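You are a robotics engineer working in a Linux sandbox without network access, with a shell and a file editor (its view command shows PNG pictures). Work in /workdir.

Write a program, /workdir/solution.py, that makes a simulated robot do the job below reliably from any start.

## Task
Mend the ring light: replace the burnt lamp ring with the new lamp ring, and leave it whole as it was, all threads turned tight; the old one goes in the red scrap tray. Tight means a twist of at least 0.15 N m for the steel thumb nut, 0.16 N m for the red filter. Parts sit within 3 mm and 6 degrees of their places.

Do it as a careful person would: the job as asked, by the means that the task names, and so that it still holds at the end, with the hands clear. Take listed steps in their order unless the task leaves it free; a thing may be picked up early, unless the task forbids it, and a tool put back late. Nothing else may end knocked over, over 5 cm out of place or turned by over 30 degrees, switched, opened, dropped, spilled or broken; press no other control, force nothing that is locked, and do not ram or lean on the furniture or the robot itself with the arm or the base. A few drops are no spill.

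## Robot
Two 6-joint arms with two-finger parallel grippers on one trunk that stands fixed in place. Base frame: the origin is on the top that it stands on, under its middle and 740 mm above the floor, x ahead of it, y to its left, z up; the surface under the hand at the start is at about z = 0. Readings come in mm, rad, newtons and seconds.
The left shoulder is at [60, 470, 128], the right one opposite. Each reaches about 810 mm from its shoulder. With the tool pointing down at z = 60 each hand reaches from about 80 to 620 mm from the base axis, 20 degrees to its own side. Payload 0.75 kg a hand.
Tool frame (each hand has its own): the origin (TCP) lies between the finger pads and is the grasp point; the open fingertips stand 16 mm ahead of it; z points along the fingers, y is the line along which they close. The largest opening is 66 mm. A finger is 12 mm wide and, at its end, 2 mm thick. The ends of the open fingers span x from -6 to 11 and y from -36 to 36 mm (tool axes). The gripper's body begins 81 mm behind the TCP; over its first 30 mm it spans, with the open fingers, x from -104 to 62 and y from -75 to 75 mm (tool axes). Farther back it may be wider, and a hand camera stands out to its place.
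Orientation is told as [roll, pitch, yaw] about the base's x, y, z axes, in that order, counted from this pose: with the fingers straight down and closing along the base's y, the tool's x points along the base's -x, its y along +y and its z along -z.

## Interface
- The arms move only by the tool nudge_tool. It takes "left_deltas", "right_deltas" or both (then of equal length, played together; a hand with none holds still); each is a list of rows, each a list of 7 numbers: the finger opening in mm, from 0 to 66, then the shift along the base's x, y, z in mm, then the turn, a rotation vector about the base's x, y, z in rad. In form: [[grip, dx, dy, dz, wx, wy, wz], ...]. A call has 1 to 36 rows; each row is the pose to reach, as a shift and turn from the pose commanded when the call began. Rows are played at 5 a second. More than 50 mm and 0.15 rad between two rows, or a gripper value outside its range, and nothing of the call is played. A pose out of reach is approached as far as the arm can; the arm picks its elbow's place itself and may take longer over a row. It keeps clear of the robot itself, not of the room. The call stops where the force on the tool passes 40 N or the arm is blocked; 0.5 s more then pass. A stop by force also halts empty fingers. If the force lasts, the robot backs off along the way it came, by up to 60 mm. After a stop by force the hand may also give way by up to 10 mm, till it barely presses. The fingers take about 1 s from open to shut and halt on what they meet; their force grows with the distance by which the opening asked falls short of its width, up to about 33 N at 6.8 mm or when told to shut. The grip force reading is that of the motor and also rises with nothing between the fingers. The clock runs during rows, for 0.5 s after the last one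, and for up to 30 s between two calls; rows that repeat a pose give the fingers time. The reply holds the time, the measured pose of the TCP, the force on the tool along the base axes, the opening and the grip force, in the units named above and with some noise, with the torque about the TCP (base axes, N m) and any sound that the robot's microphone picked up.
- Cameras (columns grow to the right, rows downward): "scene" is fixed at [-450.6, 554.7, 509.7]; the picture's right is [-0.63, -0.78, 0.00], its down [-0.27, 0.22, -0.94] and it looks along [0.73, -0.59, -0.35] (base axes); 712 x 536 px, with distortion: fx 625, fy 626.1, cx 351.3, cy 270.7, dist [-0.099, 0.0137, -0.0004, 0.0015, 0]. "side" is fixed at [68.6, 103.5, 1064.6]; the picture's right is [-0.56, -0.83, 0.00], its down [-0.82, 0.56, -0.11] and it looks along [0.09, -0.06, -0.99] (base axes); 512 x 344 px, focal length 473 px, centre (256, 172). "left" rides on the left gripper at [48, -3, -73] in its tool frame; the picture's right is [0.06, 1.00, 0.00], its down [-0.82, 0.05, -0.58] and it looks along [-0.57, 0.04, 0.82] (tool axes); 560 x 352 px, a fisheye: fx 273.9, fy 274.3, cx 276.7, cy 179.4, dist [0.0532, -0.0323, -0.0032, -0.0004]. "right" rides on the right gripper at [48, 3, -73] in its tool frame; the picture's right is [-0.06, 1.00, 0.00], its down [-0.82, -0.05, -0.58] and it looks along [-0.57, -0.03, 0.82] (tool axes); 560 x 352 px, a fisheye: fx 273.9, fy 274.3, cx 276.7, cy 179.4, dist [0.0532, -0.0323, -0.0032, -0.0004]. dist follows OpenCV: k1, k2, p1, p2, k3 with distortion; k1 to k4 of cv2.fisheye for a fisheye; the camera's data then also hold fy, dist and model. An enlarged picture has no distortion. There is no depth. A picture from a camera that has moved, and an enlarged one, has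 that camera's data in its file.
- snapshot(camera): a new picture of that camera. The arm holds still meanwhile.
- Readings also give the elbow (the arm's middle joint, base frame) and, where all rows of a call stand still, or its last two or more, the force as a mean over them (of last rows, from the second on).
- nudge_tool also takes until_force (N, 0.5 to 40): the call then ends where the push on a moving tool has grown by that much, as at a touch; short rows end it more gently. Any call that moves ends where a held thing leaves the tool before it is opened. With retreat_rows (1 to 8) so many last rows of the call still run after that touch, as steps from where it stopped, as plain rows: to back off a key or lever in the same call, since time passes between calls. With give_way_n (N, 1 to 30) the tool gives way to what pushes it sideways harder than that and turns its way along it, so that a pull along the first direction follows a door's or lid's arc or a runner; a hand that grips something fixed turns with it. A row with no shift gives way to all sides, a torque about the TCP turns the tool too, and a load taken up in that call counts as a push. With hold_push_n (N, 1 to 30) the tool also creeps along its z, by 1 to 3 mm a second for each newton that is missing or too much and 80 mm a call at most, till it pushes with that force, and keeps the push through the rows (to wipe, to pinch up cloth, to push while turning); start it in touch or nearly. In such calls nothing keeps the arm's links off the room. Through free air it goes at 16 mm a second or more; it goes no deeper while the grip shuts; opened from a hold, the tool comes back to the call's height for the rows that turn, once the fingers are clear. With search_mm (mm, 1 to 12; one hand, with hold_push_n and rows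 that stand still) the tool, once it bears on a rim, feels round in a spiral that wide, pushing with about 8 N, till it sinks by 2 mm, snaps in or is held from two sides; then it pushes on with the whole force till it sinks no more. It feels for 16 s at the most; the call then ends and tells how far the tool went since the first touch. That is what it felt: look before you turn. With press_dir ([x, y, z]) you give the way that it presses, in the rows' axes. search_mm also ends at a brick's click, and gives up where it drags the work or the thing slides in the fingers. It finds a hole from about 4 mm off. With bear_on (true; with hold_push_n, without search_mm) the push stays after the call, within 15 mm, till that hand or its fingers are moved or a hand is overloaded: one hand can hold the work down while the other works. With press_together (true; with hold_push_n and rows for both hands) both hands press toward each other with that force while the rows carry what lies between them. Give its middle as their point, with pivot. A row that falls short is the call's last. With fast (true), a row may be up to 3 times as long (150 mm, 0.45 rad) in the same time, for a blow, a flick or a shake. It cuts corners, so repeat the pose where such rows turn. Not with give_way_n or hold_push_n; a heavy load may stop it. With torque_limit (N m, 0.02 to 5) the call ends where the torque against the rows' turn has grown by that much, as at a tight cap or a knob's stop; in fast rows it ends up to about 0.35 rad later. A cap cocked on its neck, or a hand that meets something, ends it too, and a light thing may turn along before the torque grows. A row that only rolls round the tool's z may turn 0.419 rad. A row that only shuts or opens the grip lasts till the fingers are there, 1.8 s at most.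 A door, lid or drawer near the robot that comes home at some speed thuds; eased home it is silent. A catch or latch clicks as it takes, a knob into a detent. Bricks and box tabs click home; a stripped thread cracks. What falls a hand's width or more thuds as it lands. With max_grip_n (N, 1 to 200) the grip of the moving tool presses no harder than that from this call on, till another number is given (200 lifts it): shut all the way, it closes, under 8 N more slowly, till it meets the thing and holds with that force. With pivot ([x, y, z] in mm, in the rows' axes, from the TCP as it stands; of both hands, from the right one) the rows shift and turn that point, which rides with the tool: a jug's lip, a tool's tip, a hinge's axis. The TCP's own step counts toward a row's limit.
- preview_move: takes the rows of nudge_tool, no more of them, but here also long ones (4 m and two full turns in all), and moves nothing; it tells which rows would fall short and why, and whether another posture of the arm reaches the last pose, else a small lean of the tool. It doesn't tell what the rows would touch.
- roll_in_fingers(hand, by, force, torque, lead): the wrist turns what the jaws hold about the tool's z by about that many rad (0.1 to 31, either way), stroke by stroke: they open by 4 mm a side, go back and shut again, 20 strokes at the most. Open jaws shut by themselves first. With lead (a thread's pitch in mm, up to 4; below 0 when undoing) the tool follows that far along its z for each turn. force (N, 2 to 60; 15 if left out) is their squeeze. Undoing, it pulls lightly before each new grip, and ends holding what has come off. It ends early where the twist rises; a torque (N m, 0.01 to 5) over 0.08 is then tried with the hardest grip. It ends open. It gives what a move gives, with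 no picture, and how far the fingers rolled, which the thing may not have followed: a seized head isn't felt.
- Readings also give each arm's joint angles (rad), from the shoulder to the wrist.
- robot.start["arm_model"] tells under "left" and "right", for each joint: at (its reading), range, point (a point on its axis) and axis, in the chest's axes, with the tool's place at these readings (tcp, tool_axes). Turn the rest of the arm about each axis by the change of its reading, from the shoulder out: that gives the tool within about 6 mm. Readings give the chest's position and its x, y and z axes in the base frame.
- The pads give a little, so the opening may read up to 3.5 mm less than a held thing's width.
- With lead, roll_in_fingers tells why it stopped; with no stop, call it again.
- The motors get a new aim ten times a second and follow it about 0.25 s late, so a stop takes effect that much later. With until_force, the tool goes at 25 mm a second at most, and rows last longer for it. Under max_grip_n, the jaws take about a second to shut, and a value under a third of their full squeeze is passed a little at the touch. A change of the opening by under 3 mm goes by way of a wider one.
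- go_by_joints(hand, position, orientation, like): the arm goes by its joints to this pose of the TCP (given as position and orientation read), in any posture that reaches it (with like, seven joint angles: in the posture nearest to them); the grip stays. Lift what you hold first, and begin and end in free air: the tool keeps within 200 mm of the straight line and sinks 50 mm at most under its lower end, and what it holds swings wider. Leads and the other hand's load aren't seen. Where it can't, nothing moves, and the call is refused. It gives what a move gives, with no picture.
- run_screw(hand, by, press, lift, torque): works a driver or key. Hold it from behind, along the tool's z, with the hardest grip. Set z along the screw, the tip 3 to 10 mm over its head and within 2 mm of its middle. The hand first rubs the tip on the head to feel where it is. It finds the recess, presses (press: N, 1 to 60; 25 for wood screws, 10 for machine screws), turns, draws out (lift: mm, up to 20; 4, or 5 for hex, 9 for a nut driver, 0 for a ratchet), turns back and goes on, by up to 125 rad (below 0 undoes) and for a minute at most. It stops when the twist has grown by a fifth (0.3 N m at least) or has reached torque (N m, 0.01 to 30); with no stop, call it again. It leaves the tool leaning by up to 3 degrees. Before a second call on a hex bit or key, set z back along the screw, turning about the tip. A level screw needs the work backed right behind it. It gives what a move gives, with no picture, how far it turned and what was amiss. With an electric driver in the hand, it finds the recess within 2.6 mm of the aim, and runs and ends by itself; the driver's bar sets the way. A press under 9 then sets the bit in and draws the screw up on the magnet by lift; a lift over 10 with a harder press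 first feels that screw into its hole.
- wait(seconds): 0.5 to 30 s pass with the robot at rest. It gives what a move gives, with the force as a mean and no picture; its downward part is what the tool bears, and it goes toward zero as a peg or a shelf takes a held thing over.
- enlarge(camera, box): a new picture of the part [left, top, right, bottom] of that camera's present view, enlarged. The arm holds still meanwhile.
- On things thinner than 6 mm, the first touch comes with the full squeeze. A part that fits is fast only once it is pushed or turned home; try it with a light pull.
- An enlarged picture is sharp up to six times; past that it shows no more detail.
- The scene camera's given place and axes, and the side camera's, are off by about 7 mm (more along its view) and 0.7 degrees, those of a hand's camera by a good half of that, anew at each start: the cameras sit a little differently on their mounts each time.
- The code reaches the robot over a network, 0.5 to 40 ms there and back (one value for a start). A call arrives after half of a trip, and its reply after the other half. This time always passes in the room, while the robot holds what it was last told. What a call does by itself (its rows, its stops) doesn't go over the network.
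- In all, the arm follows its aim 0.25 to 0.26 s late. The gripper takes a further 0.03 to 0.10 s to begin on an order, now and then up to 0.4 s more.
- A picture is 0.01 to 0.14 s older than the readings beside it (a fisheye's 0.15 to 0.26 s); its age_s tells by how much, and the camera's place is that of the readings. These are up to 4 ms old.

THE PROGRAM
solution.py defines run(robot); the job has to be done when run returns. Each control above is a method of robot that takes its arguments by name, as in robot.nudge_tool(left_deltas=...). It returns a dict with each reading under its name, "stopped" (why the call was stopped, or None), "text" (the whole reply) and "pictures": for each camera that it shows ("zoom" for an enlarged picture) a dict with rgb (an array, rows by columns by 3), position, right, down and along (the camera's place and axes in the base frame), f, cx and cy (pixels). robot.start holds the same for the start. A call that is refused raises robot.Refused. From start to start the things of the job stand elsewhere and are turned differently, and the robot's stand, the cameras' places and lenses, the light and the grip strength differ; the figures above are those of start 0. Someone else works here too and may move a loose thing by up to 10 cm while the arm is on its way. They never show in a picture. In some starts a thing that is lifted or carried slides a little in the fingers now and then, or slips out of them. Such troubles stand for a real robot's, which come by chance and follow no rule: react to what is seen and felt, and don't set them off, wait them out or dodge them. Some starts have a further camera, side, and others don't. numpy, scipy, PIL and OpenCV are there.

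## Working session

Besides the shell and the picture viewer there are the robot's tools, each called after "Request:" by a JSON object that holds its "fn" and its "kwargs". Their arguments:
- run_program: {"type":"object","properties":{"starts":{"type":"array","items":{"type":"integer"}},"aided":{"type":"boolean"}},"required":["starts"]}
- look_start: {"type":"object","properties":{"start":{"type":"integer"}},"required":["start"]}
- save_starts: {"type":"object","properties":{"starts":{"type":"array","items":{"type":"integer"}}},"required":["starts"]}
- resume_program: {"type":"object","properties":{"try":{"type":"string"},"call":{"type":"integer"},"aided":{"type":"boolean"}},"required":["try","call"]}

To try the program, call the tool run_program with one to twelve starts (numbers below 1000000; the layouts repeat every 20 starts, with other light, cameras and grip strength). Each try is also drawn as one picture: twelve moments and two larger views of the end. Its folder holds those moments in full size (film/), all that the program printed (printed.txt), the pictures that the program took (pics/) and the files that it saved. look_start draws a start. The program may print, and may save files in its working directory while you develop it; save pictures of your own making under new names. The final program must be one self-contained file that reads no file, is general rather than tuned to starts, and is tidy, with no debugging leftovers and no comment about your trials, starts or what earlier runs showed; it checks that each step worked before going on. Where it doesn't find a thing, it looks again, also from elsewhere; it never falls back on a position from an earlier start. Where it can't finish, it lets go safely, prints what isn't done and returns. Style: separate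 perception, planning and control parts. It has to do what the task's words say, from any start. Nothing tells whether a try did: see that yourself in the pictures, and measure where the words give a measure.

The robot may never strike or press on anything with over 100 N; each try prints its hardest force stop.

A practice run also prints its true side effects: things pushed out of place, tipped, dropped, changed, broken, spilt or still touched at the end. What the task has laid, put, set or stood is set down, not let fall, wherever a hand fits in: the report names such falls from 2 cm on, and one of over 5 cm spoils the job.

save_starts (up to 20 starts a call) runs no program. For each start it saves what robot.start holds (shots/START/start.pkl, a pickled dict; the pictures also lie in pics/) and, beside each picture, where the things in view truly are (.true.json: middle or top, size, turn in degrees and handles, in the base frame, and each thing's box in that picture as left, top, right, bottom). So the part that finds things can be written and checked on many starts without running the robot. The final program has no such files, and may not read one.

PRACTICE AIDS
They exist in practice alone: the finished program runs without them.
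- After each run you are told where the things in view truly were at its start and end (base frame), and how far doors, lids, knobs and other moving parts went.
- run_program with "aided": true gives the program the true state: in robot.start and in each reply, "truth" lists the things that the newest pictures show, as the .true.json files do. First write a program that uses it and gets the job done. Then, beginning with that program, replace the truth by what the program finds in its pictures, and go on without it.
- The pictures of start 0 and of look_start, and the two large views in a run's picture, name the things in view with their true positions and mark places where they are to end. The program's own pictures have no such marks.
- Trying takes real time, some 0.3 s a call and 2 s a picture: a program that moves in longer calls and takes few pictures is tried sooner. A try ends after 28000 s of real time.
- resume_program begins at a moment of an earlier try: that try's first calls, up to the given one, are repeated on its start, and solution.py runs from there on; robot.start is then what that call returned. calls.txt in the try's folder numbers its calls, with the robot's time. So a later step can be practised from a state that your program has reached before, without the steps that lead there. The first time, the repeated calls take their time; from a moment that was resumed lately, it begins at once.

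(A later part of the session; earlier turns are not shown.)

```bash
cd /workdir; sed -n 1,300p src/f_job.py
```

```text
# ======================================================================================
# Control: the job
# ======================================================================================

class Bench:
    """What is where: the light, the parts on it, and the things that lie loose."""

    def __init__(self):
        self.parts = list_parts()
        self.mounted = list(self.parts)
        self.new_ring = replace(self.parts[0], name="new lamp ring", colour="green")
        self.tray = Thing("scrap tray", "tray", "red", 100, 28)
        self.light, self.mast, self.table = None, np.eye(4), Table()

    def loose(self):
        return [thing for thing in (*self.parts, self.new_ring, self.tray) if thing.place is not None]

    def seat(self, part):
        return self.light @ shift(*part.seat)

    def room(self, without=None):
        solids = [(solid, self.mast) for solid in MAST]
        solids += [(solid, self.light) for solid in light_solids(self.mounted)]
        solids += [(solid, thing.place) for thing in self.loose() if thing is not without
                   for solid in thing.solids()]
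        hollows = [(block(*TRAY_INSIDE, 0, 0), self.tray.place)] if self.tray.place is not None else []
        return Room(self.table.heights(solids, hollows, [t for t in self.loose() if t is without]))

    def in_tray(self, p):
        return self.tray.place is not None and (abs(apply(inv(self.tray.place), p)[:2]) < TRAY_INSIDE).all()

    def could_be(self, thing, p):
        """Whether a thing seen at p lies on the table and is not a like thing that is known."""
        twins = [other for other in self.loose() if other is not thing and other.colour == thing.colour
                 and other.kind == thing.kind]
        alone = all(apart(other.place, shift(*p)) > thing.width * 0.8 for other in twins)
        return alone and self.table.lies_open(p, thing.width)


class Looking:
    """Moves the hands about, and keeps the bench and the hands' calibration up to date."""

    def __init__(self, robot):
        self.hands = [Hand(robot, "left"), Hand(robot, "right")]
        self.bench = Bench()

    def other(self, hand):
        return self.hands[hand is self.hands[0]]

    def rest(self, hand):
        goal = pointing_down((270, math.copysign(440, hand.shoulder[1]), 260), 0)
        if apart(goal, hand.tool) > 60:
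            hand.move(*plan_route(hand, goal))

    def travel(self, hand, goal, within=3.0):
        """Takes a hand over everything to a pose, with the other hand out of the way."""
        self.rest(self.other(hand))
        hand.move(*plan_route(hand, goal))
        if not hand.settle(goal, within, tries=3) and np.linalg.norm(hand.miss(goal)[0]) > within + 8:
            hand.fix_aim()
            raise Trouble(f"the {hand.side} hand does not get to {goal[:3, 3].round()}")

    def survey(self):
        """Finds the light, calibrates both hands on it, and finds the new ring and the tray."""
        bench = self.bench
        for hand in self.hands:
            hand.fix_aim()
        self.seek_light()
        for hand in self.hands:
            self.calibrate(hand)
            for T in survey_poses(hand)[:3]:
                self.travel(hand, T, 15)
                self.overlook(hand, [thing for thing in (bench.tray, bench.new_ring) if thing.place is None
                                     or apart(thing.place, hand.camera) < 150])
        bench.mast = shift(*np.mean([hand.calibration.x[12:14] for hand in self.hands], axis=0), 0)
        for thing in (bench.tray, bench.new_ring):
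            if thing.place is None:
                self.search(thing)

    def seek_light(self):
        for hand in self.hands:
            for T in survey_poses(hand):
                self.travel(hand, T, 15)
                view = hand.picture(close=False)
                fit = find_light(view, self.bench.parts)
                if fit:
                    seen = view.camera @ fit.T
                    self.bench.light = standing(apply(seen, UP * 60) * [1, 1, 0], wrap(yaw_of(seen), math.pi))
                    hand.calibration.add_sighting(view.joints, fit, self.bench.light)
                    return
        raise Trouble("the ring light was not found")

    def calibrate(self, hand):
        for k, T in enumerate(sighting_poses(hand, self.bench.light[:3, 3], (230, 195, 180))):
            self.travel(hand, T, 8)
            if k == 0:
                self.overlook(hand, [], chart=False)
                view = hand.picture()
                hand.calibration.add_fingers(fit_edges(
                    view, finger_edges(hand.width), inv(hand.calibration.mount), spread(0.4, 4), scales=FAR))
            self.sight_light(hand, spread(4, 12) if k == 0 else spread(1.5, 5), tries=24 if k == 0 else 6)

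    def overlook(self, hand, wanted, chart=True):
        """Takes a wide picture, charts the table in it, and notes where wanted things lie."""
        view = hand.picture(close=False)
        if chart:
            self.bench.table.update(view, self.bench.light)
        for thing in wanted:
            found = self.find(view, thing)
            thing.place = thing.place if found is None else found

    def find(self, view, thing):
        def wanted(p):
            return self.bench.could_be(thing, p)

        found = find_loose(view, thing, 0.0, wanted)
        if found is not None and thing.kind != "tray" and self.bench.in_tray(found[:3, 3]):
            return find_loose(view, thing, TRAY_FLOOR, wanted)
        return found

    def sight_light(self, hand, sigma=spread(0.5, 3), tries=0):
        """Looks at the light, and corrects by it where the hand is and how it holds its load."""
        view = hand.picture()
        if hand.load:
            self.check_grip(hand, view)
        solids, expected = light_solids(self.bench.mounted), inv(view.camera) @ self.bench.light
        fit = fit_edges(view, solids, expected, sigma, view.blockers, pivot=Calibration.PIVOT)
        if tries or fit.score < 0.5:
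            fit = search_edges(view, solids, expected, np.maximum(sigma, spread(1, 4)), view.blockers,
                               Calibration.PIVOT, tries or 8)
        if fit.score < 0.42:
            raise Trouble("the light does not look as it should")
        hand.calibration.add_sighting(view.joints, fit, self.bench.light)
        view.camera = hand.camera
        return view

    def check_grip(self, hand, view):
        """Measures how the load sits in the fingers."""
        part, mount = hand.load, hand.calibration.mount
        fit = find_held(view, part, inv(mount) @ hand.grip) if hand.holds(part) else None
        if fit is None:
            raise Trouble(f"the {part.name} is not in the fingers")
        hand.grip = mount @ fit.T
        view.blockers = view.fingers + screens(part.solids(), fit.T)

    def sight_part(self, hand, part, lifts):
        """Looks for a part on the light, near these lifts. Returns its lift, or None."""
        others = [other for other in self.bench.mounted if other is not part]
        view = self.sight_light(hand)
        return find_on_light(view, part, inv(view.camera) @ self.bench.light, others, lifts)

    def sight_loose(self, hand, part):
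        """Looks for a loose part under the fingers, and elsewhere if it is not there."""
        found = self.find(hand.picture(), part)
        if found is None:
            self.search(part)
        else:
            part.place = found
        return found is not None

    def search(self, thing):
        """Looks for a thing: round where it was last known, then over the whole table."""
        last, thing.place = thing.place, None
        near = sorted(self.hands, key=lambda hand: 0 if last is None else -hand.spare_reach(last[:3, 3]))
        poses = [] if last is None else [(near[0], T) for T in sighting_poses(near[0], last[:3, 3], [250] * 3)]
        for hand, T in poses + [(hand, T) for hand in near for T in survey_poses(hand)]:
            self.travel(hand, T, 15)
            self.overlook(hand, [thing])
            if thing.place is not None:
                return
        raise Trouble(f"the {thing.name} was not found")


class Job(Looking):
    """Takes the light apart and puts it together again."""

    GAP = 14.0          # the open fingers are this much wider than a part
    SNUG = 0.13         # N m: a thread has met its seat
    TIGHT = 0.2         # N m: what the threads need, and the wrist's own friction

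    def hand_at_light(self, part):
        return max(self.hands, key=lambda hand: hand.spare_reach(self.bench.seat(part)[:3, 3] + UP * 50))

    def cross_yaw(self, hand):
        """The yaw at which the fingers close across the light, clear of its posts."""
        yaws = yaw_of(self.bench.light) + np.array([-1, 1]) * math.pi / 2
        return yaws[abs(hand.last_joint(self.bench.light[:3, 3] + UP * 140, yaws)).argmin()]

    def stroke(self, hand, part):
        """The yaw at which a clockwise stroke on a threaded part begins, and the stroke's length."""
        if part.kind == "filter":
            return self.cross_yaw(hand) + 0.8, 1.6
        middle = hand.last_joint(self.bench.seat(part)[:3, 3] + UP * 25, 0.0) * hand.arm.clockwise[5]
        return middle + 2.65, 5.3

    def on_seat(self, part, yaw, lift):
        """The pose of a part on or above its seat, turned for a tool with this yaw."""
        return standing(self.bench.seat(part)[:3, 3] + UP * lift, yaw + math.pi / 2)

    # ---- loose parts

    def grip(self, hand, part):
        hand.jaws(0)
        if not hand.holds(part):
            hand.jaws(part.width + self.GAP)
            raise Trouble(f"the fingers missed the {part.name}")
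        hand.load, hand.grip = part, part.grasp()

    def let_go(self, hand, opening):
        hand.jaws(opening)
        hand.load = None

    def pick_up(self, hand, part):
        """Looks at a loose part and lifts it. False if it turns out to lie elsewhere."""
        liked = self.cross_yaw(hand)
        for height in (HOVER, TIP + part.height + 9):
            goal = plan_grasp(hand, self.bench.room(part), part, part.place, liked)
            if goal is None:
                return False
            self.travel(hand, shift(0, 0, height - goal[2, 3]) @ goal, 4 if height == HOVER else 1.5)
            if height == HOVER:
                hand.jaws(part.width + self.GAP)
            before, liked = part.place, yaw_of(goal)
            if not self.sight_loose(hand, part) or apart(part.place, before) > (20 if height == HOVER else 5):
                return False
        found, yaw = part.place, liked + math.pi / 2
        if not part.round:
            yaw += wrap(yaw_of(found) - yaw, math.pi)
        hand.settle(standing(found[:3, 3], yaw) @ inv(part.grasp()), 1.2, pace=6, tries=3)
        self.grip(hand, part)
        part.place = None
        hand.rise(hand.position[2] + 35)
        self.check_grip(hand, hand.picture())
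        return hand.holds_well() or not self.lower_to(hand, standing(found[:3, 3], yaw))

    def fetch(self, hand, part):
        """Gets a loose part into a hand; the other hand passes it on if it lies out of reach."""
        for _ in range(8):
            if hand.load is part:
                return
            if part.place is None:
                self.search(part)
            room = self.bench.room(part)
            able = [h for h in (hand, self.other(hand)) if plan_grasp(h, room, part, part.place, 0) is not None]
            if not able:
                raise Trouble(f"no hand can get at the {part.name}")
            if self.pick_up(able[0], part) and able[0] is not hand:
                self.park(able[0], self.hands)
        raise Trouble(f"the {part.name} could not be picked up")

    def lower_to(self, hand, place):
        """Lowers the load until it stands at a place. False if it meets something on the way."""
        part = hand.load
        self.check_grip(hand, hand.picture())
        goal = place @ inv(hand.grip)
        hand.move(shift(0, 0, 20) @ goal, pace=15)
        if not hand.touch_down(goal):
            hand.rise(HOVER)
            return False
        stands = hand.tool @ hand.grip
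        part.place = standing(np.r_[stands[:2, 3], place[2, 3]], yaw_of(stands))
        self.let_go(hand, part.width + 11)
        hand.rise(HOVER)
        self.sight_loose(hand, part)
        return True

    def park(self, hand, users):
        """Sets the load down on a free place where the users can take it up again."""
        part, liked, taken = hand.load, self.cross_yaw(hand), []
        others = [h for h in self.hands if h not in users]
        for _ in range(5):
            place = plan_parking(users, others, self.bench.room(), part, self.bench.light, liked, taken)
            taken.append(place[:3, 3])
            goal = plan_grasp(hand, self.bench.room(), part, place, liked)
            self.travel(hand, pose(goal[:3, :3], hand.drawn_in(np.r_[apply(goal, (-48, 0, 0))[:2], TRAVEL])), 12)
            self.overlook(hand, [])
            room = self.bench.room()
            goal = plan_grasp(hand, room, part, place, yaw_of(goal))
            if goal is None or room.distance(place[:3, 3], 0) < part.width / 2 + 8:
                continue
            self.travel(hand, pose(goal[:3, :3], np.r_[goal[:2, 3], HOVER]), 4)
            if self.lower_to(hand, goal @ part.grasp()):
                return
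        raise Trouble(f"the {part.name} could not be set down")

    def scrap(self, part):
        """Sets a part down in the tray."""
        tray = self.bench.tray
        for _ in range(5):
            if part.place is not None and self.bench.in_tray(part.place[:3, 3]):
                return
            if tray.place is None:
                self.search(tray)
            hand = next((h for h in self.hands if h.load and h.reaches(tray.place[:3, 3] + UP * 90)), None)
            if hand is None:
                self.empty_hands(self.hands)
                hand = max(self.hands, key=lambda h: h.spare_reach(tray.place[:3, 3]))
                self.fetch(hand, part)
            before = tray.place
            goal = plan_grasp(hand, self.bench.room(), part, before @ shift(0, 0, TRAY_FLOOR), self.cross_yaw(hand))
```

```bash
cd /workdir; sed -n 300,560p src/f_job.py; cat dev/dbg.py dev/full.py dev/lib.py dev/ed.py mk.sh
```

```text
            goal = plan_grasp(hand, self.bench.room(), part, before @ shift(0, 0, TRAY_FLOOR), self.cross_yaw(hand))
            if goal is None:
                raise Trouble("there is no room for the hand in the tray")
            self.travel(hand, shift(0, 0, 75) @ goal, 4)
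            found = self.find(hand.picture(close=False), tray)
            if found is None:
                self.search(tray)
                continue
            tray.place = found
            if apart(found, before) + 50 * abs(wrap(yaw_of(found) - yaw_of(before), math.pi)) < 7:
                self.lower_to(hand, standing(found[:3, 3] + UP * TRAY_FLOOR, yaw_of(goal) + math.pi / 2))
        raise Trouble(f"the {part.name} could not be set into the tray")

    def empty_hands(self, users=None):
        for hand in self.hands:
            if hand.load:
                self.park(hand, users or [hand])

    # ---- the light

    def surround(self, hand, part, yaw, spinning=False):
        """Centres the open fingers round a part that sits on the light."""
        goal = self.on_seat(part, yaw, part.lift) @ inv(part.grasp(spinning))
        if np.linalg.norm(hand.miss(goal)[0][:2]) < 8:
            hand.settle(goal, 0.9, pace=5, tries=4)
        if np.linalg.norm(hand.miss(goal)[0]) > 6:
            raise Trouble(f"the fingers do not get round the {part.name}")

    def approach(self, hand, part, yaw):
        """Brings the open fingers down round a part that sits on the light."""
        goal = self.on_seat(part, yaw, part.lift) @ inv(part.grasp())
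        self.travel(hand, shift(0, 0, max(part.height + 12, 160 - goal[2, 3])) @ goal, 2)
        hand.jaws(part.width + self.GAP)
        self.sight_light(hand)
        hand.settle(shift(0, 0, part.height - part.hold + 3) @ goal, 0.9, pace=12, tries=3)
        self.sight_light(hand)
        self.surround(hand, part, yaw)

    def off_pads(self, hand, part):
        """How far the axis of a part on the light lies from the middle of the finger pads."""
        return apart(hand.tool @ part.grasp(), self.bench.seat(part))

    def spin(self, hand, part, angle, **pushes):
        """Grips a threaded part and turns it clockwise. Returns the twist that is felt at the end."""
        part.lift = np.clip(part.lift - LEAD * angle, 0, part.thread)
        hand.roll(angle, 0, **pushes)
        if not hand.holds(part) or self.off_pads(hand, part) > 8:
            raise Trouble(f"the fingers are off the {part.name}")
        return hand.twist_felt()

    def wind_back(self, hand, part, angle):
        """Opens the fingers and turns them round a threaded part without touching it."""
        hand.jaws(part.width + self.GAP)
        if apart(hand.tool, self.bench.seat(part)) > 3:
            self.surround(hand, part, yaw_of(hand.tool), spinning=True)
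        hand.roll(angle, hand.opening)

    def unscrew(self, hand, part):
        """Loosens a part and turns it off its thread. Near the thread's end it goes by short steps."""
        first, sweep = self.stroke(hand, part)
        self.approach(hand, part, first - sweep)
        loose = False
        for _ in range(18):
            turned, stroke = 0.0, sweep if loose else 0.7
            while turned < stroke - 0.25:
                angle = min(max((part.thread - part.lift) / LEAD + 0.6, 0.8), stroke - turned)
                height, turned = hand.position[2], turned + angle
                loose = self.spin(hand, part, -angle, last_push=-5) > -self.SNUG or loose
                if hand.pulls_free(height):
                    hand.load, hand.grip = part, part.grasp(spinning=True)
                    return
            self.wind_back(hand, part, turned)
            self.surround(hand, part, first - sweep, spinning=loose)
        raise Trouble(f"the {part.name} does not come off")

    def take_off(self, part):
        """Takes the topmost part off the light, and keeps it in the hand."""
        hand = self.hand_at_light(part)
        if part.threaded:
            self.unscrew(hand, part)
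        else:
            self.approach(hand, part, self.cross_yaw(hand))
            self.grip(hand, part)
        self.bench.mounted.remove(part)
        part.lift = part.thread
        clear = STUD_TOP + 8 - (hand.tool @ hand.grip)[2, 3]
        hand.move(shift(0, 0, clear) @ hand.tool, pace=6, learn=False)
        self.sight_light(hand)
        return hand

    def lead_in(self, hand, part, yaw):
        """Leads the held part over the barrel or the studs, by a few millimetres."""
        def goal(above):
            return self.on_seat(part, yaw, part.entry + above) @ inv(hand.grip)

        self.travel(hand, goal(11), 2)
        for _ in range(4):
            self.sight_light(hand)
            hand.settle(goal(4), 0.7, pace=6, tries=4)
            self.sight_light(hand)
            hand.settle(goal(3), 0.6, pace=6, tries=4)
            hand.move(goal(-8), pace=2.5, learn=False)
            self.sight_light(hand)
            if hand.miss(goal(-3.5))[0][2] > 0:
                return
            hand.move(goal(8), pace=6, learn=False)
        raise Trouble(f"the {part.name} does not go on")

    def set_on(self, hand, part, yaw):
        """Lowers the held part onto its seat, or onto the start of its thread, and lets go."""
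        self.lead_in(hand, part, yaw)
        if not part.threaded and not hand.touch_down(self.on_seat(part, yaw, 0) @ inv(hand.grip)):
            raise Trouble(f"the {part.name} sticks")
        self.let_go(hand, part.width + self.GAP)
        part.lift = part.thread
        self.bench.mounted.append(part)

    def screw_down(self, hand, part):
        """Runs a part down its thread and tightens it. Near the seat it goes by short steps.

        False if it finds no seat, or gets tight too soon.
        """
        first, sweep = self.stroke(hand, part)
        for _ in range(int((part.lift / LEAD + 12) / sweep) + 3):
            self.surround(hand, part, first, spinning=True)
            turned, snug = 0.0, False
            while turned < sweep - 0.25 and not snug:
                angle = min(max((part.lift - 0.25) / LEAD, 0.3), sweep - turned)
                twist = self.spin(hand, part, angle, push=1.5, last_push=1.5 * (part.lift > 1))
                turned, snug = turned + angle, twist > (self.SNUG if part.lift < 0.25 else self.TIGHT)
            self.wind_back(hand, part, -turned)
            if snug and self.tighten(hand, part, first):
                return part.lift < 0.5
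        return False

    def tighten(self, hand, part, yaw):
        """Turns a part on in short bouts, as hard as the fingers can. False if it runs freely."""
        firm = 0
        for bout in range(6):
            self.surround(hand, part, yaw - 0.17 * bout)
            twists = []
            while len(twists) < 2 or len(twists) < 6 and self.off_pads(hand, part) < 4:
                twists.append(self.spin(hand, part, 0.1))
            hand.jaws(part.width + self.GAP)
            twist = np.mean(sorted(twists)[-2:])
            firm += twist > self.TIGHT
            if firm == 2 or twist < 0.1:
                break
        return firm == 2

    # ---- the steps of the job

    def dismantle(self, part):
        if part in self.bench.mounted:
            self.take_off(part)
        self.empty_hands()

    def discard(self, part):
        if part in self.bench.mounted:
            self.take_off(part)
        self.scrap(part)

    def put_on(self, part):
        hand = self.hand_at_light(part)
        yaw = self.stroke(hand, part)[0] if part.threaded else self.cross_yaw(hand)
        if part in self.bench.mounted:
            self.approach(hand, part, yaw)
        else:
            self.fetch(hand, part)
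            self.set_on(hand, part, yaw)
        fast = not part.threaded or self.screw_down(hand, part)
        hand.rise(hand.position[2] + 22)
        lift = self.sight_part(hand, part, [part.lift])
        if lift is None:
            raise Trouble(f"the {part.name} is not seen on the light")
        part.lift = lift
        if not fast or lift > (1.6 if part.threaded else 3.5):
            self.take_off(part)
            raise Trouble(f"the {part.name} did not go home")
        part.lift = 0.0

    # ---- the whole job

    def clear_hands(self):
        """Lifts the hands straight up, with what they still hold."""
        for hand in self.hands:
            if hand.load and not hand.holds(hand.load):
                hand.load = None
            if not hand.load and hand.opening == 0:
                hand.jaws(hand.width + self.GAP)
            if hand.position[2] < TRAVEL - 15:
                hand.rise(min(TRAVEL, hand.ceiling(hand.position)))

    def locate(self, part):
        """Looks for a part that was lost sight of: on top of the light, and then on the table."""
        bench, hand = self.bench, self.hand_at_light(part)
        bench.mounted = [other for other in bench.mounted if other is not part]
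        above = hand.drawn_in(np.r_[bench.seat(part)[:2, 3], TRAVEL])
        self.travel(hand, pointing_down(above, self.cross_yaw(hand)), 4)
        hand.jaws(WIDEST)
        lift = self.sight_part(hand, part, np.arange(0, part.entry + 3, 3.0))
        if lift is None:
            self.search(part)
            return
        bench.mounted.append(part)
        if not part.threaded:
            part.lift = lift if lift > 3 else 0.0

    def attempt(self, step, *parts):
        """Does a step, and takes it up again from what is found if something goes amiss."""
        for tries in range(6):
            try:
                if tries:
                    self.clear_hands()
                    for part in parts:
                        if part.place is None and all(hand.load is not part for hand in self.hands):
                            self.locate(part)
                return step(*parts)
            except Trouble as trouble:
                print(f"Amiss: {trouble}.")
        raise Trouble("this step failed again and again")

    def withdraw(self):
        """Sets down what is still held, and takes both hands away."""
        self.clear_hands()
        self.empty_hands()
        for hand in self.hands:
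            self.rest(hand)

    def steps(self):
        burnt, *kept = self.bench.parts
        return ([("find the light, the new ring and the tray", self.survey)]
                + [(f"take off the {part.name}", self.dismantle, part) for part in reversed(kept)]
                + [(f"put the {burnt.name} in the tray", self.discard, burnt)]
                + [(f"put on the {part.name}", self.put_on, part) for part in (self.bench.new_ring, *kept)])

    def mend(self):
        """Does the steps in their order, and returns those that are not done."""
        steps = self.steps()
        with suppress(Trouble):
            while steps:
                self.attempt(*steps[0][1:])
                steps.pop(0)
        with suppress(Trouble):
            self.attempt(self.withdraw)
        return [step[0] for step in steps]


def run(robot):
    left = Job(robot).mend()
    print(f"Not done: {'; '.join(left)}." if left else "The ring light is mended.")


# ---------------- debugging hooks (development only)
import os, pickle, traceback, functools, time
np.set_printoptions(precision=1,suppress=True,linewidth=190)
TXT=open('log.txt','w'); LAST={'t':0}; LOG=[]; DEPTH=[0]; CALLS=[0]
def say(*a): print('%4d %4.0f'%(CALLS[0],LAST['t']),' '*DEPTH[0],*a,file=TXT,flush=True)
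def truth(name): return [(t.get('centre'),t['yaw'],t.get('tilt')) for t in LAST.get('truth',[]) if t['name']==name]
def tname(p): return 'steel thumb nut' if p.kind=='nut' else {'new lamp ring':'lamp ring'}.get(p.name,p.name)
class Spy:
    def __init__(s,r): s.r=r; s.start=r.start; s.Refused=r.Refused; LAST.update(r.start)
    def __getattr__(s,n):
        def f(**k):
            r=getattr(s.r,n)(**k); CALLS[0]+=1; LAST.update(r)
            if r.get('stopped'): say('STOPPED',r['stopped'][:90],r['left_contact_force'],r['right_contact_force'],r['left_position'],r['right_position'])
            for l in r['text'].split('\n'):
                if l and not l.startswith(('t:','left_','right_','chest','stopped','stops so far')) and n not in('enlarge','snapshot') and 'joints allow' not in l: say('TEXT',l[:160])
            return r
        return f
def brief(a):
    if isinstance(a,Thing): return a.name
    if isinstance(a,Hand): return a.side
    if isinstance(a,np.ndarray) and a.shape==(4,4): return '%s/%.0f'%(a[:3,3],np.degrees(yaw_of(a)))
    if isinstance(a,Fit): return 'fit%.2f'%a.score
    if isinstance(a,(list,tuple)): return '['+' '.join(map(brief,a))+']'
    if isinstance(a,View): return 'view'
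    if isinstance(a,float): return '%.2f'%a
    return str(a)
def trace(cls,name,after=None,head=True):
    f=getattr(cls,name)
    def g(self,*a,**k):
        if head: say('>',name,*map(brief,a)); DEPTH[0]+=1
        try: r=f(self,*a,**k)
        except Trouble as e:
            if head: DEPTH[0]-=1
            if not getattr(e,'told',0): say('!',name,e); e.told=1
            raise
        if head: DEPTH[0]-=1
        if after: after(self,r,*a,**k)
        return r
    setattr(cls,name,g)
def state(h): return '%s yaw %.0f w %.1f F %s tw %.2f'%(h.position,np.degrees(yaw_of(h.tool)),h.width,h.force,h.twist_felt())
for n in 'survey seek_light calibrate search pick_up fetch park scrap approach unscrew take_off set_on screw_down put_on clear_hands locate verify inspect find_on_light turn_over clear_away'.split():
    if hasattr(Job,n): trace(Job,n)
def _pic(h,v,close=True):
    v.n=CALLS[0]; LOG.append(dict(n=v.n,side=h.side,f=v.focal,c=v.centre,model=v.model,dist=v.dist,cam=v.camera,M=h.calibration.mount,width=h.width,table=v.table,load=h.load and h.load.name,grip=h.grip,truth=LAST.get('truth'),light=JOB[0].bench.light,mounted=[p.name for p in JOB[0].bench.mounted]))
    LAST['cam']=v.camera; LAST['view']=v
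trace(Hand,'picture',_pic,False)
_add=Calibration.add_sighting
def _a(c,q,fit,place):
    g=gap(inv(c.tool(q)@c.mount)@place,fit.T,c.PIVOT); _add(c,q,fit,place); LOG[-1]['T']=fit.T; say('sight %.2f'%fit.score,g*[57,57,57,1,1,1])
Calibration.add_sighting=_a
trace(Job,'check_grip',lambda j,r,h,v:say('grip',gap(h.load.grasp(),h.grip,(0,0,h.load.hold))*[57,57,57,1,1,1],'w',h.width,'at',(h.tool@h.grip)[:3,3],truth(tname(h.load)) or ''),False)
trace(Job,'find',lambda j,r,v,t:say('find',t.name,brief(r),truth(tname(t)) or ''),False)
trace(Job,'travel',lambda j,r,h,g,*a:say('travel',h.side,brief(g),h.miss(g)[0]),False)
trace(Job,'lower_to',lambda j,r,h,g:say('lower_to',brief(g),r),False)
trace(Hand,'settle',lambda h,r,g,w=.6,**k:w<1.3 and (not r or w<1) and say('settle',w,r,h.miss(g)[0]),False)
TW=[]
def padx(h):
    b=JOB[0].bench; p=min(b.parts[5:],key=lambda p:apart(h.tool,b.seat(p))); return (inv(h.tool)@b.seat(p))[0,3]
def onl(p): return [(t[0][2],t[1],t[2]) for t in truth(tname(p)) if t[0][2]>60 and (p.kind!='nut' or (t[0][1]>min(u[0][1] for u in truth('lamp clamp') or [t]))==(p.seat[1]>0))] or ''
_fol=find_on_light
def find_on_light(v,p,*a):
    r=_fol(v,p,*a); say('lift',p.name,brief(r),onl(p),' '.join(TW)); TW.clear(); LOG[-1]['part']=(p.name,p.lift,r); return r
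trace(Job,'tighten',lambda j,r,h,p,y:(say('tighten',r,' '.join(TW),onl(p)),TW.clear()),False)
trace(Hand,'roll',lambda h,r,a,o,**k:o==0 and (TW.append('%.2f/%.0f'%(h.twist_felt(),padx(h))) if 0<a<.31 else say('roll %.2f'%a,state(h))),False)
trace(Job,'wind_back',lambda j,r,h,p,a:(say('back %.1f'%apart(h.tool,j.bench.seat(p)),'count %.2f'%p.lift,' '.join(TW)),TW.clear()),False)
trace(Hand,'jaws',lambda h,r,o:TW and TW.append('open/%.0f'%padx(h)),False)
trace(Hand,'touch_down',lambda h,r,g:say('touch',r,'%.1f'%-h.miss(g)[0][2],h.force),False)
trace(Hand,'pulls_free',lambda h,r,z:(r or h.force[2]>-11) and say('pull',r,'%.1f'%(h.position[2]-z),h.force),False)
trace(Hand,'move',lambda h,r,*g,**k:k.get('learn',1) or say('push',h.miss(g[-1])[0],state(h)),False)
class _P(pickle.Pickler):
    def persistent_id(s,o):
        if isinstance(o,Spy): return 'robot'
        if isinstance(o,type) and o.__module__==__name__: return o.__name__
def checkpoint(j):
    _P(open('ck_%d.pkl'%CALLS[0],'wb')).dump(j)
def restore(path,robot):
    class U(pickle.Unpickler):
        def persistent_load(s,n): return robot if n=='robot' else globals()[n]
    j=U(open(path,'rb')).load(); JOB[0]=j; CALLS[0]=int(path.split('_')[-1][:-4]); return j
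def _ck(name):
    f=getattr(Job,name)
    def g(s,*a): checkpoint(s); return f(s,*a)
    setattr(Job,name,g)
for n in('dismantle','discard','put_on','locate'):
    if hasattr(Job,n): _ck(n)
JOB=[None]; _init=Job.__init__
def _i(s,r): JOB[0]=s; _init(s,r)
Job.__init__=_i
_run=run
def debug(main,robot):
    t=time.process_time()
    try: main(Spy(robot))
    except Exception as e: say(repr(e) if isinstance(e,Trouble) else traceback.format_exc()[-1500:]); print('CRASH',repr(e))
    finally:
        say('cpu',time.process_time()-t); pickle.dump(LOG,open('log.pkl','wb'))
        try:
            H=JOB[0].bench.room().heights; cv2.imwrite('map.png',cv2.resize(np.uint8(np.clip((H>0)*60+H*1.3,0,255))[::-1,::-1],None,fx=2,fy=2))
        except Exception as e: say(e)
def run(robot): debug(_run,robot)
import pickle,sys,os
os.chdir('/workdir')
for f in sorted(os.listdir('src')):
    if f.endswith('.py'): exec(open('src/'+f).read())
np.set_printoptions(precision=2,suppress=True,linewidth=170)
def mkview(l):
    v=View(dict(rgb=l['rgb'],f=l['f'][0],fy=l['f'][1],cx=l['c'][0],cy=l['c'][1],right=[1,0,0],down=[0,1,0],along=[0,0,1],position=[0,0,0],model=l.get('model'),dist=l.get('dist')))
    v.fingers=[p@l['M'] for p in finger_hulls(l['width'])]; return v
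def draw(view,solids,T,blockers=(),im=None,col=(0,255,0),k=1):
    if im is None: im=cv2.resize(view.rgb[...,::-1],None,fx=k,fy=k)
    P=visible_edges(view,solids,T,blockers,1.5)[0]
    for u in view.project(apply(T,P)): cv2.circle(im,tuple(np.round((u+.5)*k-.5).astype(int)),0 if k==1 else 1,col,-1)
    return im
def grid(ims,cols,path='v/a.png',k=1):
    h=max(i.shape[0] for i in ims); w=max(i.shape[1] for i in ims); R=-(-len(ims)//cols); o=np.zeros((R*h,cols*w,3),np.uint8)
    for n,i in enumerate(ims): o[n//cols*h:n//cols*h+i.shape[0],n%cols*w:n%cols*w+i.shape[1]]=i
    cv2.imwrite(path,cv2.resize(o,None,fx=k,fy=k,interpolation=cv2.INTER_AREA))
sys.path.insert(0,'/workdir/dev'); import pics
def logview(l):
    l['rgb']=pics.rgb(l); v=mkview(l); v.camera=l['cam']; v.table=l['table']; v.blockers=list(v.fingers)
    if l['load']: v.blockers+=screens(ALL[l['load']].solids(),inv(l['M'])@l['grip'])
    return v
ALL={p.name:p for p in list_parts()}; ALL['new lamp ring']=replace(ALL['burnt lamp ring'],name='new lamp ring',colour='green')
def restore(path):
    class U(pickle.Unpickler):
        def persistent_load(s,n): return None if n=='robot' else globals()[n]
    return U(open(path,'rb')).load()
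def lastck(run):
    import glob; return restore(max(glob.glob(f'runs/{run}/ck_*.pkl'),key=lambda f:int(f.split('_')[-1][:-4])))
def mapim(room): H=room.heights; return cv2.resize(np.uint8(np.clip((H>0)*60+H*1.3,0,255))[::-1,::-1],None,fx=2,fy=2)[...,None].repeat(3,2)
def sub(f,a,b):
    s=open(f).read(); assert s.count(a)==1,(f,a,s.count(a)); open(f,'w').write(s.replace(a,b))
def between(f,a,b,new):
    s=open(f).read(); i=s.index(a); j=s.index(b,i) if b else len(s); open(f,'w').write(s[:i]+new+s[j:])
H='src/e_hand.py'; J='src/f_job.py'; P='src/dd_plan.py'; B='src/bb_parts.py'; F='src/d_find.py'; V='src/c_vision.py'; D='dev/dbg.py'; G='src/a_geometry.py'; S='src/b_shapes.py'
cd /workdir; if [ -n "$1" ]; then cat src/*.py dev/dbg.py dev/$1.py > solution.py; else cat src/*.py > solution.py; fi; python3 -m py_compile solution.py
```

```bash
cd /workdir; ls runs/021_start62 | head -40; grep -n -E "!|STOPPED|TEXT|> (take_off|locate|search|park|scrap|put_on|pick_up|fetch)" runs/021_start62/log.txt | head -120; cat runs/021_start62/printed.txt | tail -30
```

```text
calls.txt
ck_168.pkl
ck_231.pkl
ck_257.pkl
ck_280.pkl
ck_303.pkl
ck_319.pkl
ck_322.pkl
ck_35.pkl
ck_367.pkl
ck_398.pkl
ck_412.pkl
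ck_417.pkl
ck_99.pkl
film
film.png
log.pkl
log.txt
map.png
pics
printed.txt
solution.py
28:  35   90  > take_off red filter
65:  87  172  > park left [left]
77:  99  190  > take_off right thumb nut
116: 156  312  > park right [right]
128: 168  332  > take_off left thumb nut
165: 217  446  > park left [left]
179: 231  466  > take_off lamp clamp
189: 245  484  > park left [left]
201: 257  501  > take_off polariser ring
211: 268  518  > park left [left]
223: 280  534  > take_off diffuser ring
233: 291  550  > park left [left]
245: 303  566  > take_off reflector ring
253: 317  586   ! check_grip the reflector ring is not in the fingers
256: 319  588  > locate reflector ring
260: 322  591  > take_off reflector ring
270: 335  608  > park left [left]
300: 366  664  ! park the reflector ring could not be set down
303: 367  667  > park left [left]
333: 397  723  ! park the reflector ring could not be set down
336: 398  726  > park left [left]
347: 411  752   STOPPED stopped in row 4 (left hand): the force on the tool passed its limit at 51 N (the readings [-0.3, 0.2, 2.6] [-0.1, -0.5, -0.7] [82.4, 188.8, 22.1] [223.3, -440.3, 262.0]
348: 411  752   ! move stopped in row 4 (left hand): the force on the tool passed its limit at 51 N (the readings are from after the stop); the commanded pose is now the measured one
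351: 412  755  > park left [left]
353: 415  763   TEXT heard: thud
355: 416  763   ! check_grip the reflector ring is not in the fingers
358: 417  766  > park left [left]
361: 421  772   ! check_grip the reflector ring is not in the fingers
364: 422  775  > park left [left]
368: 428  789   ! check_grip the reflector ring is not in the fingers
372: 429  792  > park left [left]
375: 433  799   ! check_grip the reflector ring is not in the fingers
379: 434  802  > park left [left]
382: 438  810   ! check_grip the reflector ring is not in the fingers
386: 439  813  > park left [left]
389: 443  822   ! check_grip the reflector ring is not in the fingers
393: 444  825  > park left [left]
397: 450  838   ! check_grip the reflector ring is not in the fingers
401: 451  841  > park left [left]
404: 455  850   ! check_grip the reflector ring is not in the fingers
Amiss: the reflector ring is not in the fingers.
Amiss: the reflector ring could not be set down.
Amiss: the reflector ring could not be set down.
Amiss: stopped in row 4 (left hand): the force on the tool passed its limit at 51 N (the readings are from after the stop); the commanded pose is now the measured one.
Amiss: the reflector ring is not in the fingers.
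Amiss: the reflector ring is not in the fingers.
Amiss: the reflector ring is not in the fingers.
Amiss: the reflector ring is not in the fingers.
Amiss: the reflector ring is not in the fingers.
Amiss: the reflector ring is not in the fingers.
Amiss: the reflector ring is not in the fingers.
Amiss: the reflector ring is not in the fingers.
Not done: take off the reflector ring; put the burnt lamp ring in the tray; put on the new lamp ring; put on the reflector ring; put on the diffuser ring; put on the polariser ring; put on the lamp clamp; put on the left thumb nut; put on the right thumb nut; put on the red filter.
```

```bash
cd /workdir; for r in 55 56 46; do echo == $r; grep -n -E "!|STOPPED|TEXT|> (locate|search)" runs/021_start$r/log.txt | head -40; done; cat dev/pics.py
```

```text
== 55
356: 396  750     STOPPED stopped in row 5 (left hand): the held thing left the tool; the commanded pose is now the  [0.5, -1.0, -0.5] [-0.1, 0.1, -1.0] [415.6, 276.4, 53.3] [289.7, -426.8, 262.9]
357: 396  750     ! move stopped in row 5 (left hand): the held thing left the tool; the commanded pose is now the measured one
360: 398  755  > locate reflector ring
364: 402  761   > search reflector ring
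596: 701 1253     > search red filter
599: 703 1257   ! fetch no hand can get at the red filter
603: 703 1257   ! fetch no hand can get at the red filter
607: 703 1257   ! fetch no hand can get at the red filter
611: 703 1257   ! fetch no hand can get at the red filter
615: 703 1257   ! fetch no hand can get at the red filter
619: 703 1257   ! fetch no hand can get at the red filter
== 56
173: 207  445   STOPPED stopped in row 8 (left hand): the held thing left the tool; the commanded pose is now the  [-1.9, 3.4, -1.7] [1.1, -0.5, 0.2] [245.3, 157.3, 169.2] [255.5, -431.2, 261.1]
174: 207  445   TEXT heard: thud
175: 207  445   ! move stopped in row 8 (left hand): the held thing left the tool; the commanded pose is now the measured one
177: 208  446  > locate left thumb nut
181: 213  454   > search left thumb nut
305: 353  657     > search burnt lamp ring
308: 356  667   ! fetch no hand can get at the burnt lamp ring
312: 356  667   ! fetch no hand can get at the burnt lamp ring
316: 356  667   ! fetch no hand can get at the burnt lamp ring
320: 356  667   ! fetch no hand can get at the burnt lamp ring
324: 356  667   ! fetch no hand can get at the burnt lamp ring
328: 356  667   ! fetch no hand can get at the burnt lamp ring
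== 46
456: 486  864     STOPPED stopped in row 5 (left hand): the held thing left the tool; the commanded pose is now the  [1.3, -0.2, 0.6] [-0.7, 0.6, 0.1] [314.8, 329.7, 55.8] [271.7, -451.8, 258.1]
457: 486  864     ! move stopped in row 5 (left hand): the held thing left the tool; the commanded pose is now the measured one
460: 488  868  > locate lamp clamp
464: 491  873   > search lamp clamp
535: 572 1019   ! screw_down the fingers do not get round the left thumb nut
538: 573 1020  > locate left thumb nut
import pickle,sys,os,glob,cv2,numpy as np
def load(run):
    run=glob.glob('/workdir/runs/%s*'%run)[0] if not os.path.isdir(run) else run
    L=pickle.load(open(run+'/log.pkl','rb')); F=sorted((f for f in glob.glob(run+'/pics/*.png') if not os.path.basename(f).startswith('000')),key=lambda f:int(os.path.basename(f).split('_')[0]))
    for l,f in zip(L,F[len(F)-len(L):] if len(F)>=len(L) else F): l['file']=f
    return L
def rgb(l): return cv2.imread(l['file'])[...,::-1]
if __name__=='__main__':
    L=load(sys.argv[1]); ns=[int(a) for a in sys.argv[3:]]; k=float(sys.argv[2])
    ims=[]
    for l in L:
        if l['n'] in ns:
            im=cv2.resize(cv2.imread(l['file']),None,fx=k,fy=k,interpolation=cv2.INTER_AREA); cv2.putText(im,str(l['n']),(3,14),0,.5,(0,255,255),1); ims.append(im)
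    cols=min(len(ims),max(1,int(1400/ims[0].shape[1]))); h=max(i.shape[0] for i in ims); w=max(i.shape[1] for i in ims); R=-(-len(ims)//cols); o=np.zeros((R*h,cols*w,3),np.uint8)
    for n,i in enumerate(ims): o[n//cols*h:n//cols*h+i.shape[0],n%cols*w:n%cols*w+i.shape[1]]=i
    cv2.imwrite('/workdir/v/a.png',o)
```

```bash
cd /workdir; sed -n 243,300p runs/021_start62/log.txt | cut -c1-230; python3 dev/pics.py 021_start62 0.6 $(seq 303 336)
```

```text
 303  566   find diffuser ring [331.1 269.4   0. ]/-0 [([339.0, 266.0, 5.0], -88.0, 0)]
 303  566   lower_to [330. 270.   0.]/5 True
 303  566  > take_off reflector ring
 303  566   > approach left reflector ring -1.49
 305  572    travel left [322.   28.8 160. ]/-85 [1.3 1.2 1.5]
 307  572    sight 0.70 [-0.   0.1  0.1  0.6  0.4  1.2]
 310  577    settle 0.9 False [-0.7  0.1  3.1]
 311  577    sight 0.65 [-0.2  0.1 -0.  -1.1 -0.7  0.5]
 314  581    settle 0.9 True [-0.1 -0.6 -0.9]
 316  586   push [ 0.1  0.1 25.8] [322.3  28.9 131.7] yaw -86 w 25.0 F [  4.9  -5.2 -25.3] tw -0.12
 317  586   ! check_grip the reflector ring is not in the fingers
 317  586  > clear_hands
 319  588   push [ 0.4 -0.4  0.9] [321.9  29.3 169.1] yaw -86 w 38.5 F [ 0.3 -0.5 -0.4] tw 0.02
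 319  588  > locate reflector ring
 320  590   travel left [321.8  31.6 170. ]/-85 [-0.2  0.7  2.6]
 322  591   sight 0.65 [ 0.6 -0.1 -0.1  0.6  0.  -0.9]
 322  591   lift reflector ring 1.14 [(82.0, -90.0, 0)] 
 322  591  > take_off reflector ring
 322  591   > approach left reflector ring -1.49
 324  595    travel left [322.   28.8 160. ]/-85 [ 0.7 -0.5 -0.6]
 326  596    sight 0.70 [-0.3 -0.1  0.1  0.2  0.4  0.2]
 327  598    settle 0.9 True [ 0.4 -0.1  0.6]
 328  598    sight 0.66 [-0.1  0.  -0.1 -0.1  0.2  0.5]
 332  604    settle 0.9 False [-1.3  0.3  2.8]
 334  608   push [ 0.3 -0.6  2.2] [323.1  29.  155.3] yaw -85 w 50.7 F [-0.2  2.3 -2.8] tw 0.01
 335  608   grip [ 1.5 -0.4  0.   0.1  1.   3.3] w 50.7 at [322.8  32.9 139.1] [([310.0, 31.0, 145.0], -88.0, 0)]
 335  608   sight 0.72 [ 0.2  0.   0.2  0.9  0.5 -0.9]
 335  608  > park left [left]
 336  612   travel left [123.  110.9 170. ]/-75 [-0.9 -0.2 -1.5]
 338  615   travel left [110.7 157.3  62. ]/-75 [-1.   0.4 -3. ]
 339  615   grip [1.8 0.1 0.  0.1 1.1 3.3] w 50.7 at [110.8 160.7  48.8] [([110.0, 174.0, 54.0], -78.0, 0)]
 341  618   push [-0.9  3.9 -7. ] [111.7 153.   28.3] yaw -75 w 51.2 F [-0.8  1.6 11.7] tw 0.01
 341  618   touch False 12.0 [-0.8  1.6 11.7]
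 342  620   push [ 0.  -1.  -0.4] [111.6 154.   62.4] yaw -75 w 51.2 F [-0.5 -2.6 -0.6] tw -0.02
 342  620   lower_to [110. 160.   0.]/15 False
 343  625   travel left [174.3 -70.6 170. ]/-85 [-1.  -0.4  2. ]
 345  628   travel left [170.2 -22.8  62. ]/-85 [-0.6  0.7  1.4]
 346  628   grip [3.9 0.4 0.  0.1 1.7 6.8] w 51.2 at [170.8 -18.   47.5] [([158.0, -8.0, 53.0], -88.0, 3)]
 348  631   push [-0.4  2.8 -9.7] [170.5 -26.4  27.7] yaw -85 w 51.2 F [-0.1 -0.8 12.3] tw 0.02
 348  631   touch False 14.7 [-0.1 -0.8 12.3]
 349  633   push [ 0.3 -2.3  3.1] [170.2 -24.3  58.9] yaw -85 w 51.2 F [-0.7  1.1 -2.6] tw -0.04
 349  633   lower_to [170. -20.   0.]/5 False
 350  639   travel left [444.3 229.4 170. ]/-85 [ 2.1 -2.4 -1.5]
 352  641   travel left [440.2 277.2  62. ]/-85 [-0.9 -0.7 -0.1]
 353  641   grip [5.9 1.3 0.  0.1 1.8 7.3] w 51.2 at [440.7 283.   49.9] [([449.0, 271.0, 54.0], -88.0, 5)]
 355  644   push [ -3.6   1.1 -10.4] [443.3 275.4  28. ] yaw -85 w 51.2 F [-2.4 -0.1 11.3] tw -0.02
 355  644   touch False 15.4 [-2.4 -0.1 11.3]
 356  646   push [ 1.4 -0.8  1. ] [442.  276.1  61. ] yaw -85 w 51.2 F [-1.2  0.4 -1.7] tw -0.00
 356  646   lower_to [440. 280.   0.]/5 False
 357  651   travel left [414.5  42.6 170. ]/-85 [ 0.8 -0.3 -0.7]
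 359  655   travel left [404.3 279.4 170. ]/-85 [ 0.9 -1.  -0.3]
 362  659   travel left [400.2 327.2  62. ]/-85 [-0.3  0.6  0.9]
 363  659   grip [7.5 2.5 0.1 0.1 1.7 8.1] w 51.2 at [400.2 331.5  49.8] [([412.0, 322.0, 54.0], -88.0, 7)]
 365  662   push [-3.7  1.2 -9.8] [403.1 325.4  26.6] yaw -85 w 51.2 F [-4.9  1.7 13.2] tw 0.05
 365  662   touch False 14.8 [-4.9  1.7 13.2]
 366  664   push [-0.7  0.6  1.8] [403.8 324.9  60.2] yaw -85 w 51.2 F [ 2.7 -1.5 -1.2] tw -0.03
 366  664   lower_to [400. 330.   0.]/5 False
 366  664  ! park the reflector ring could not be set down
```

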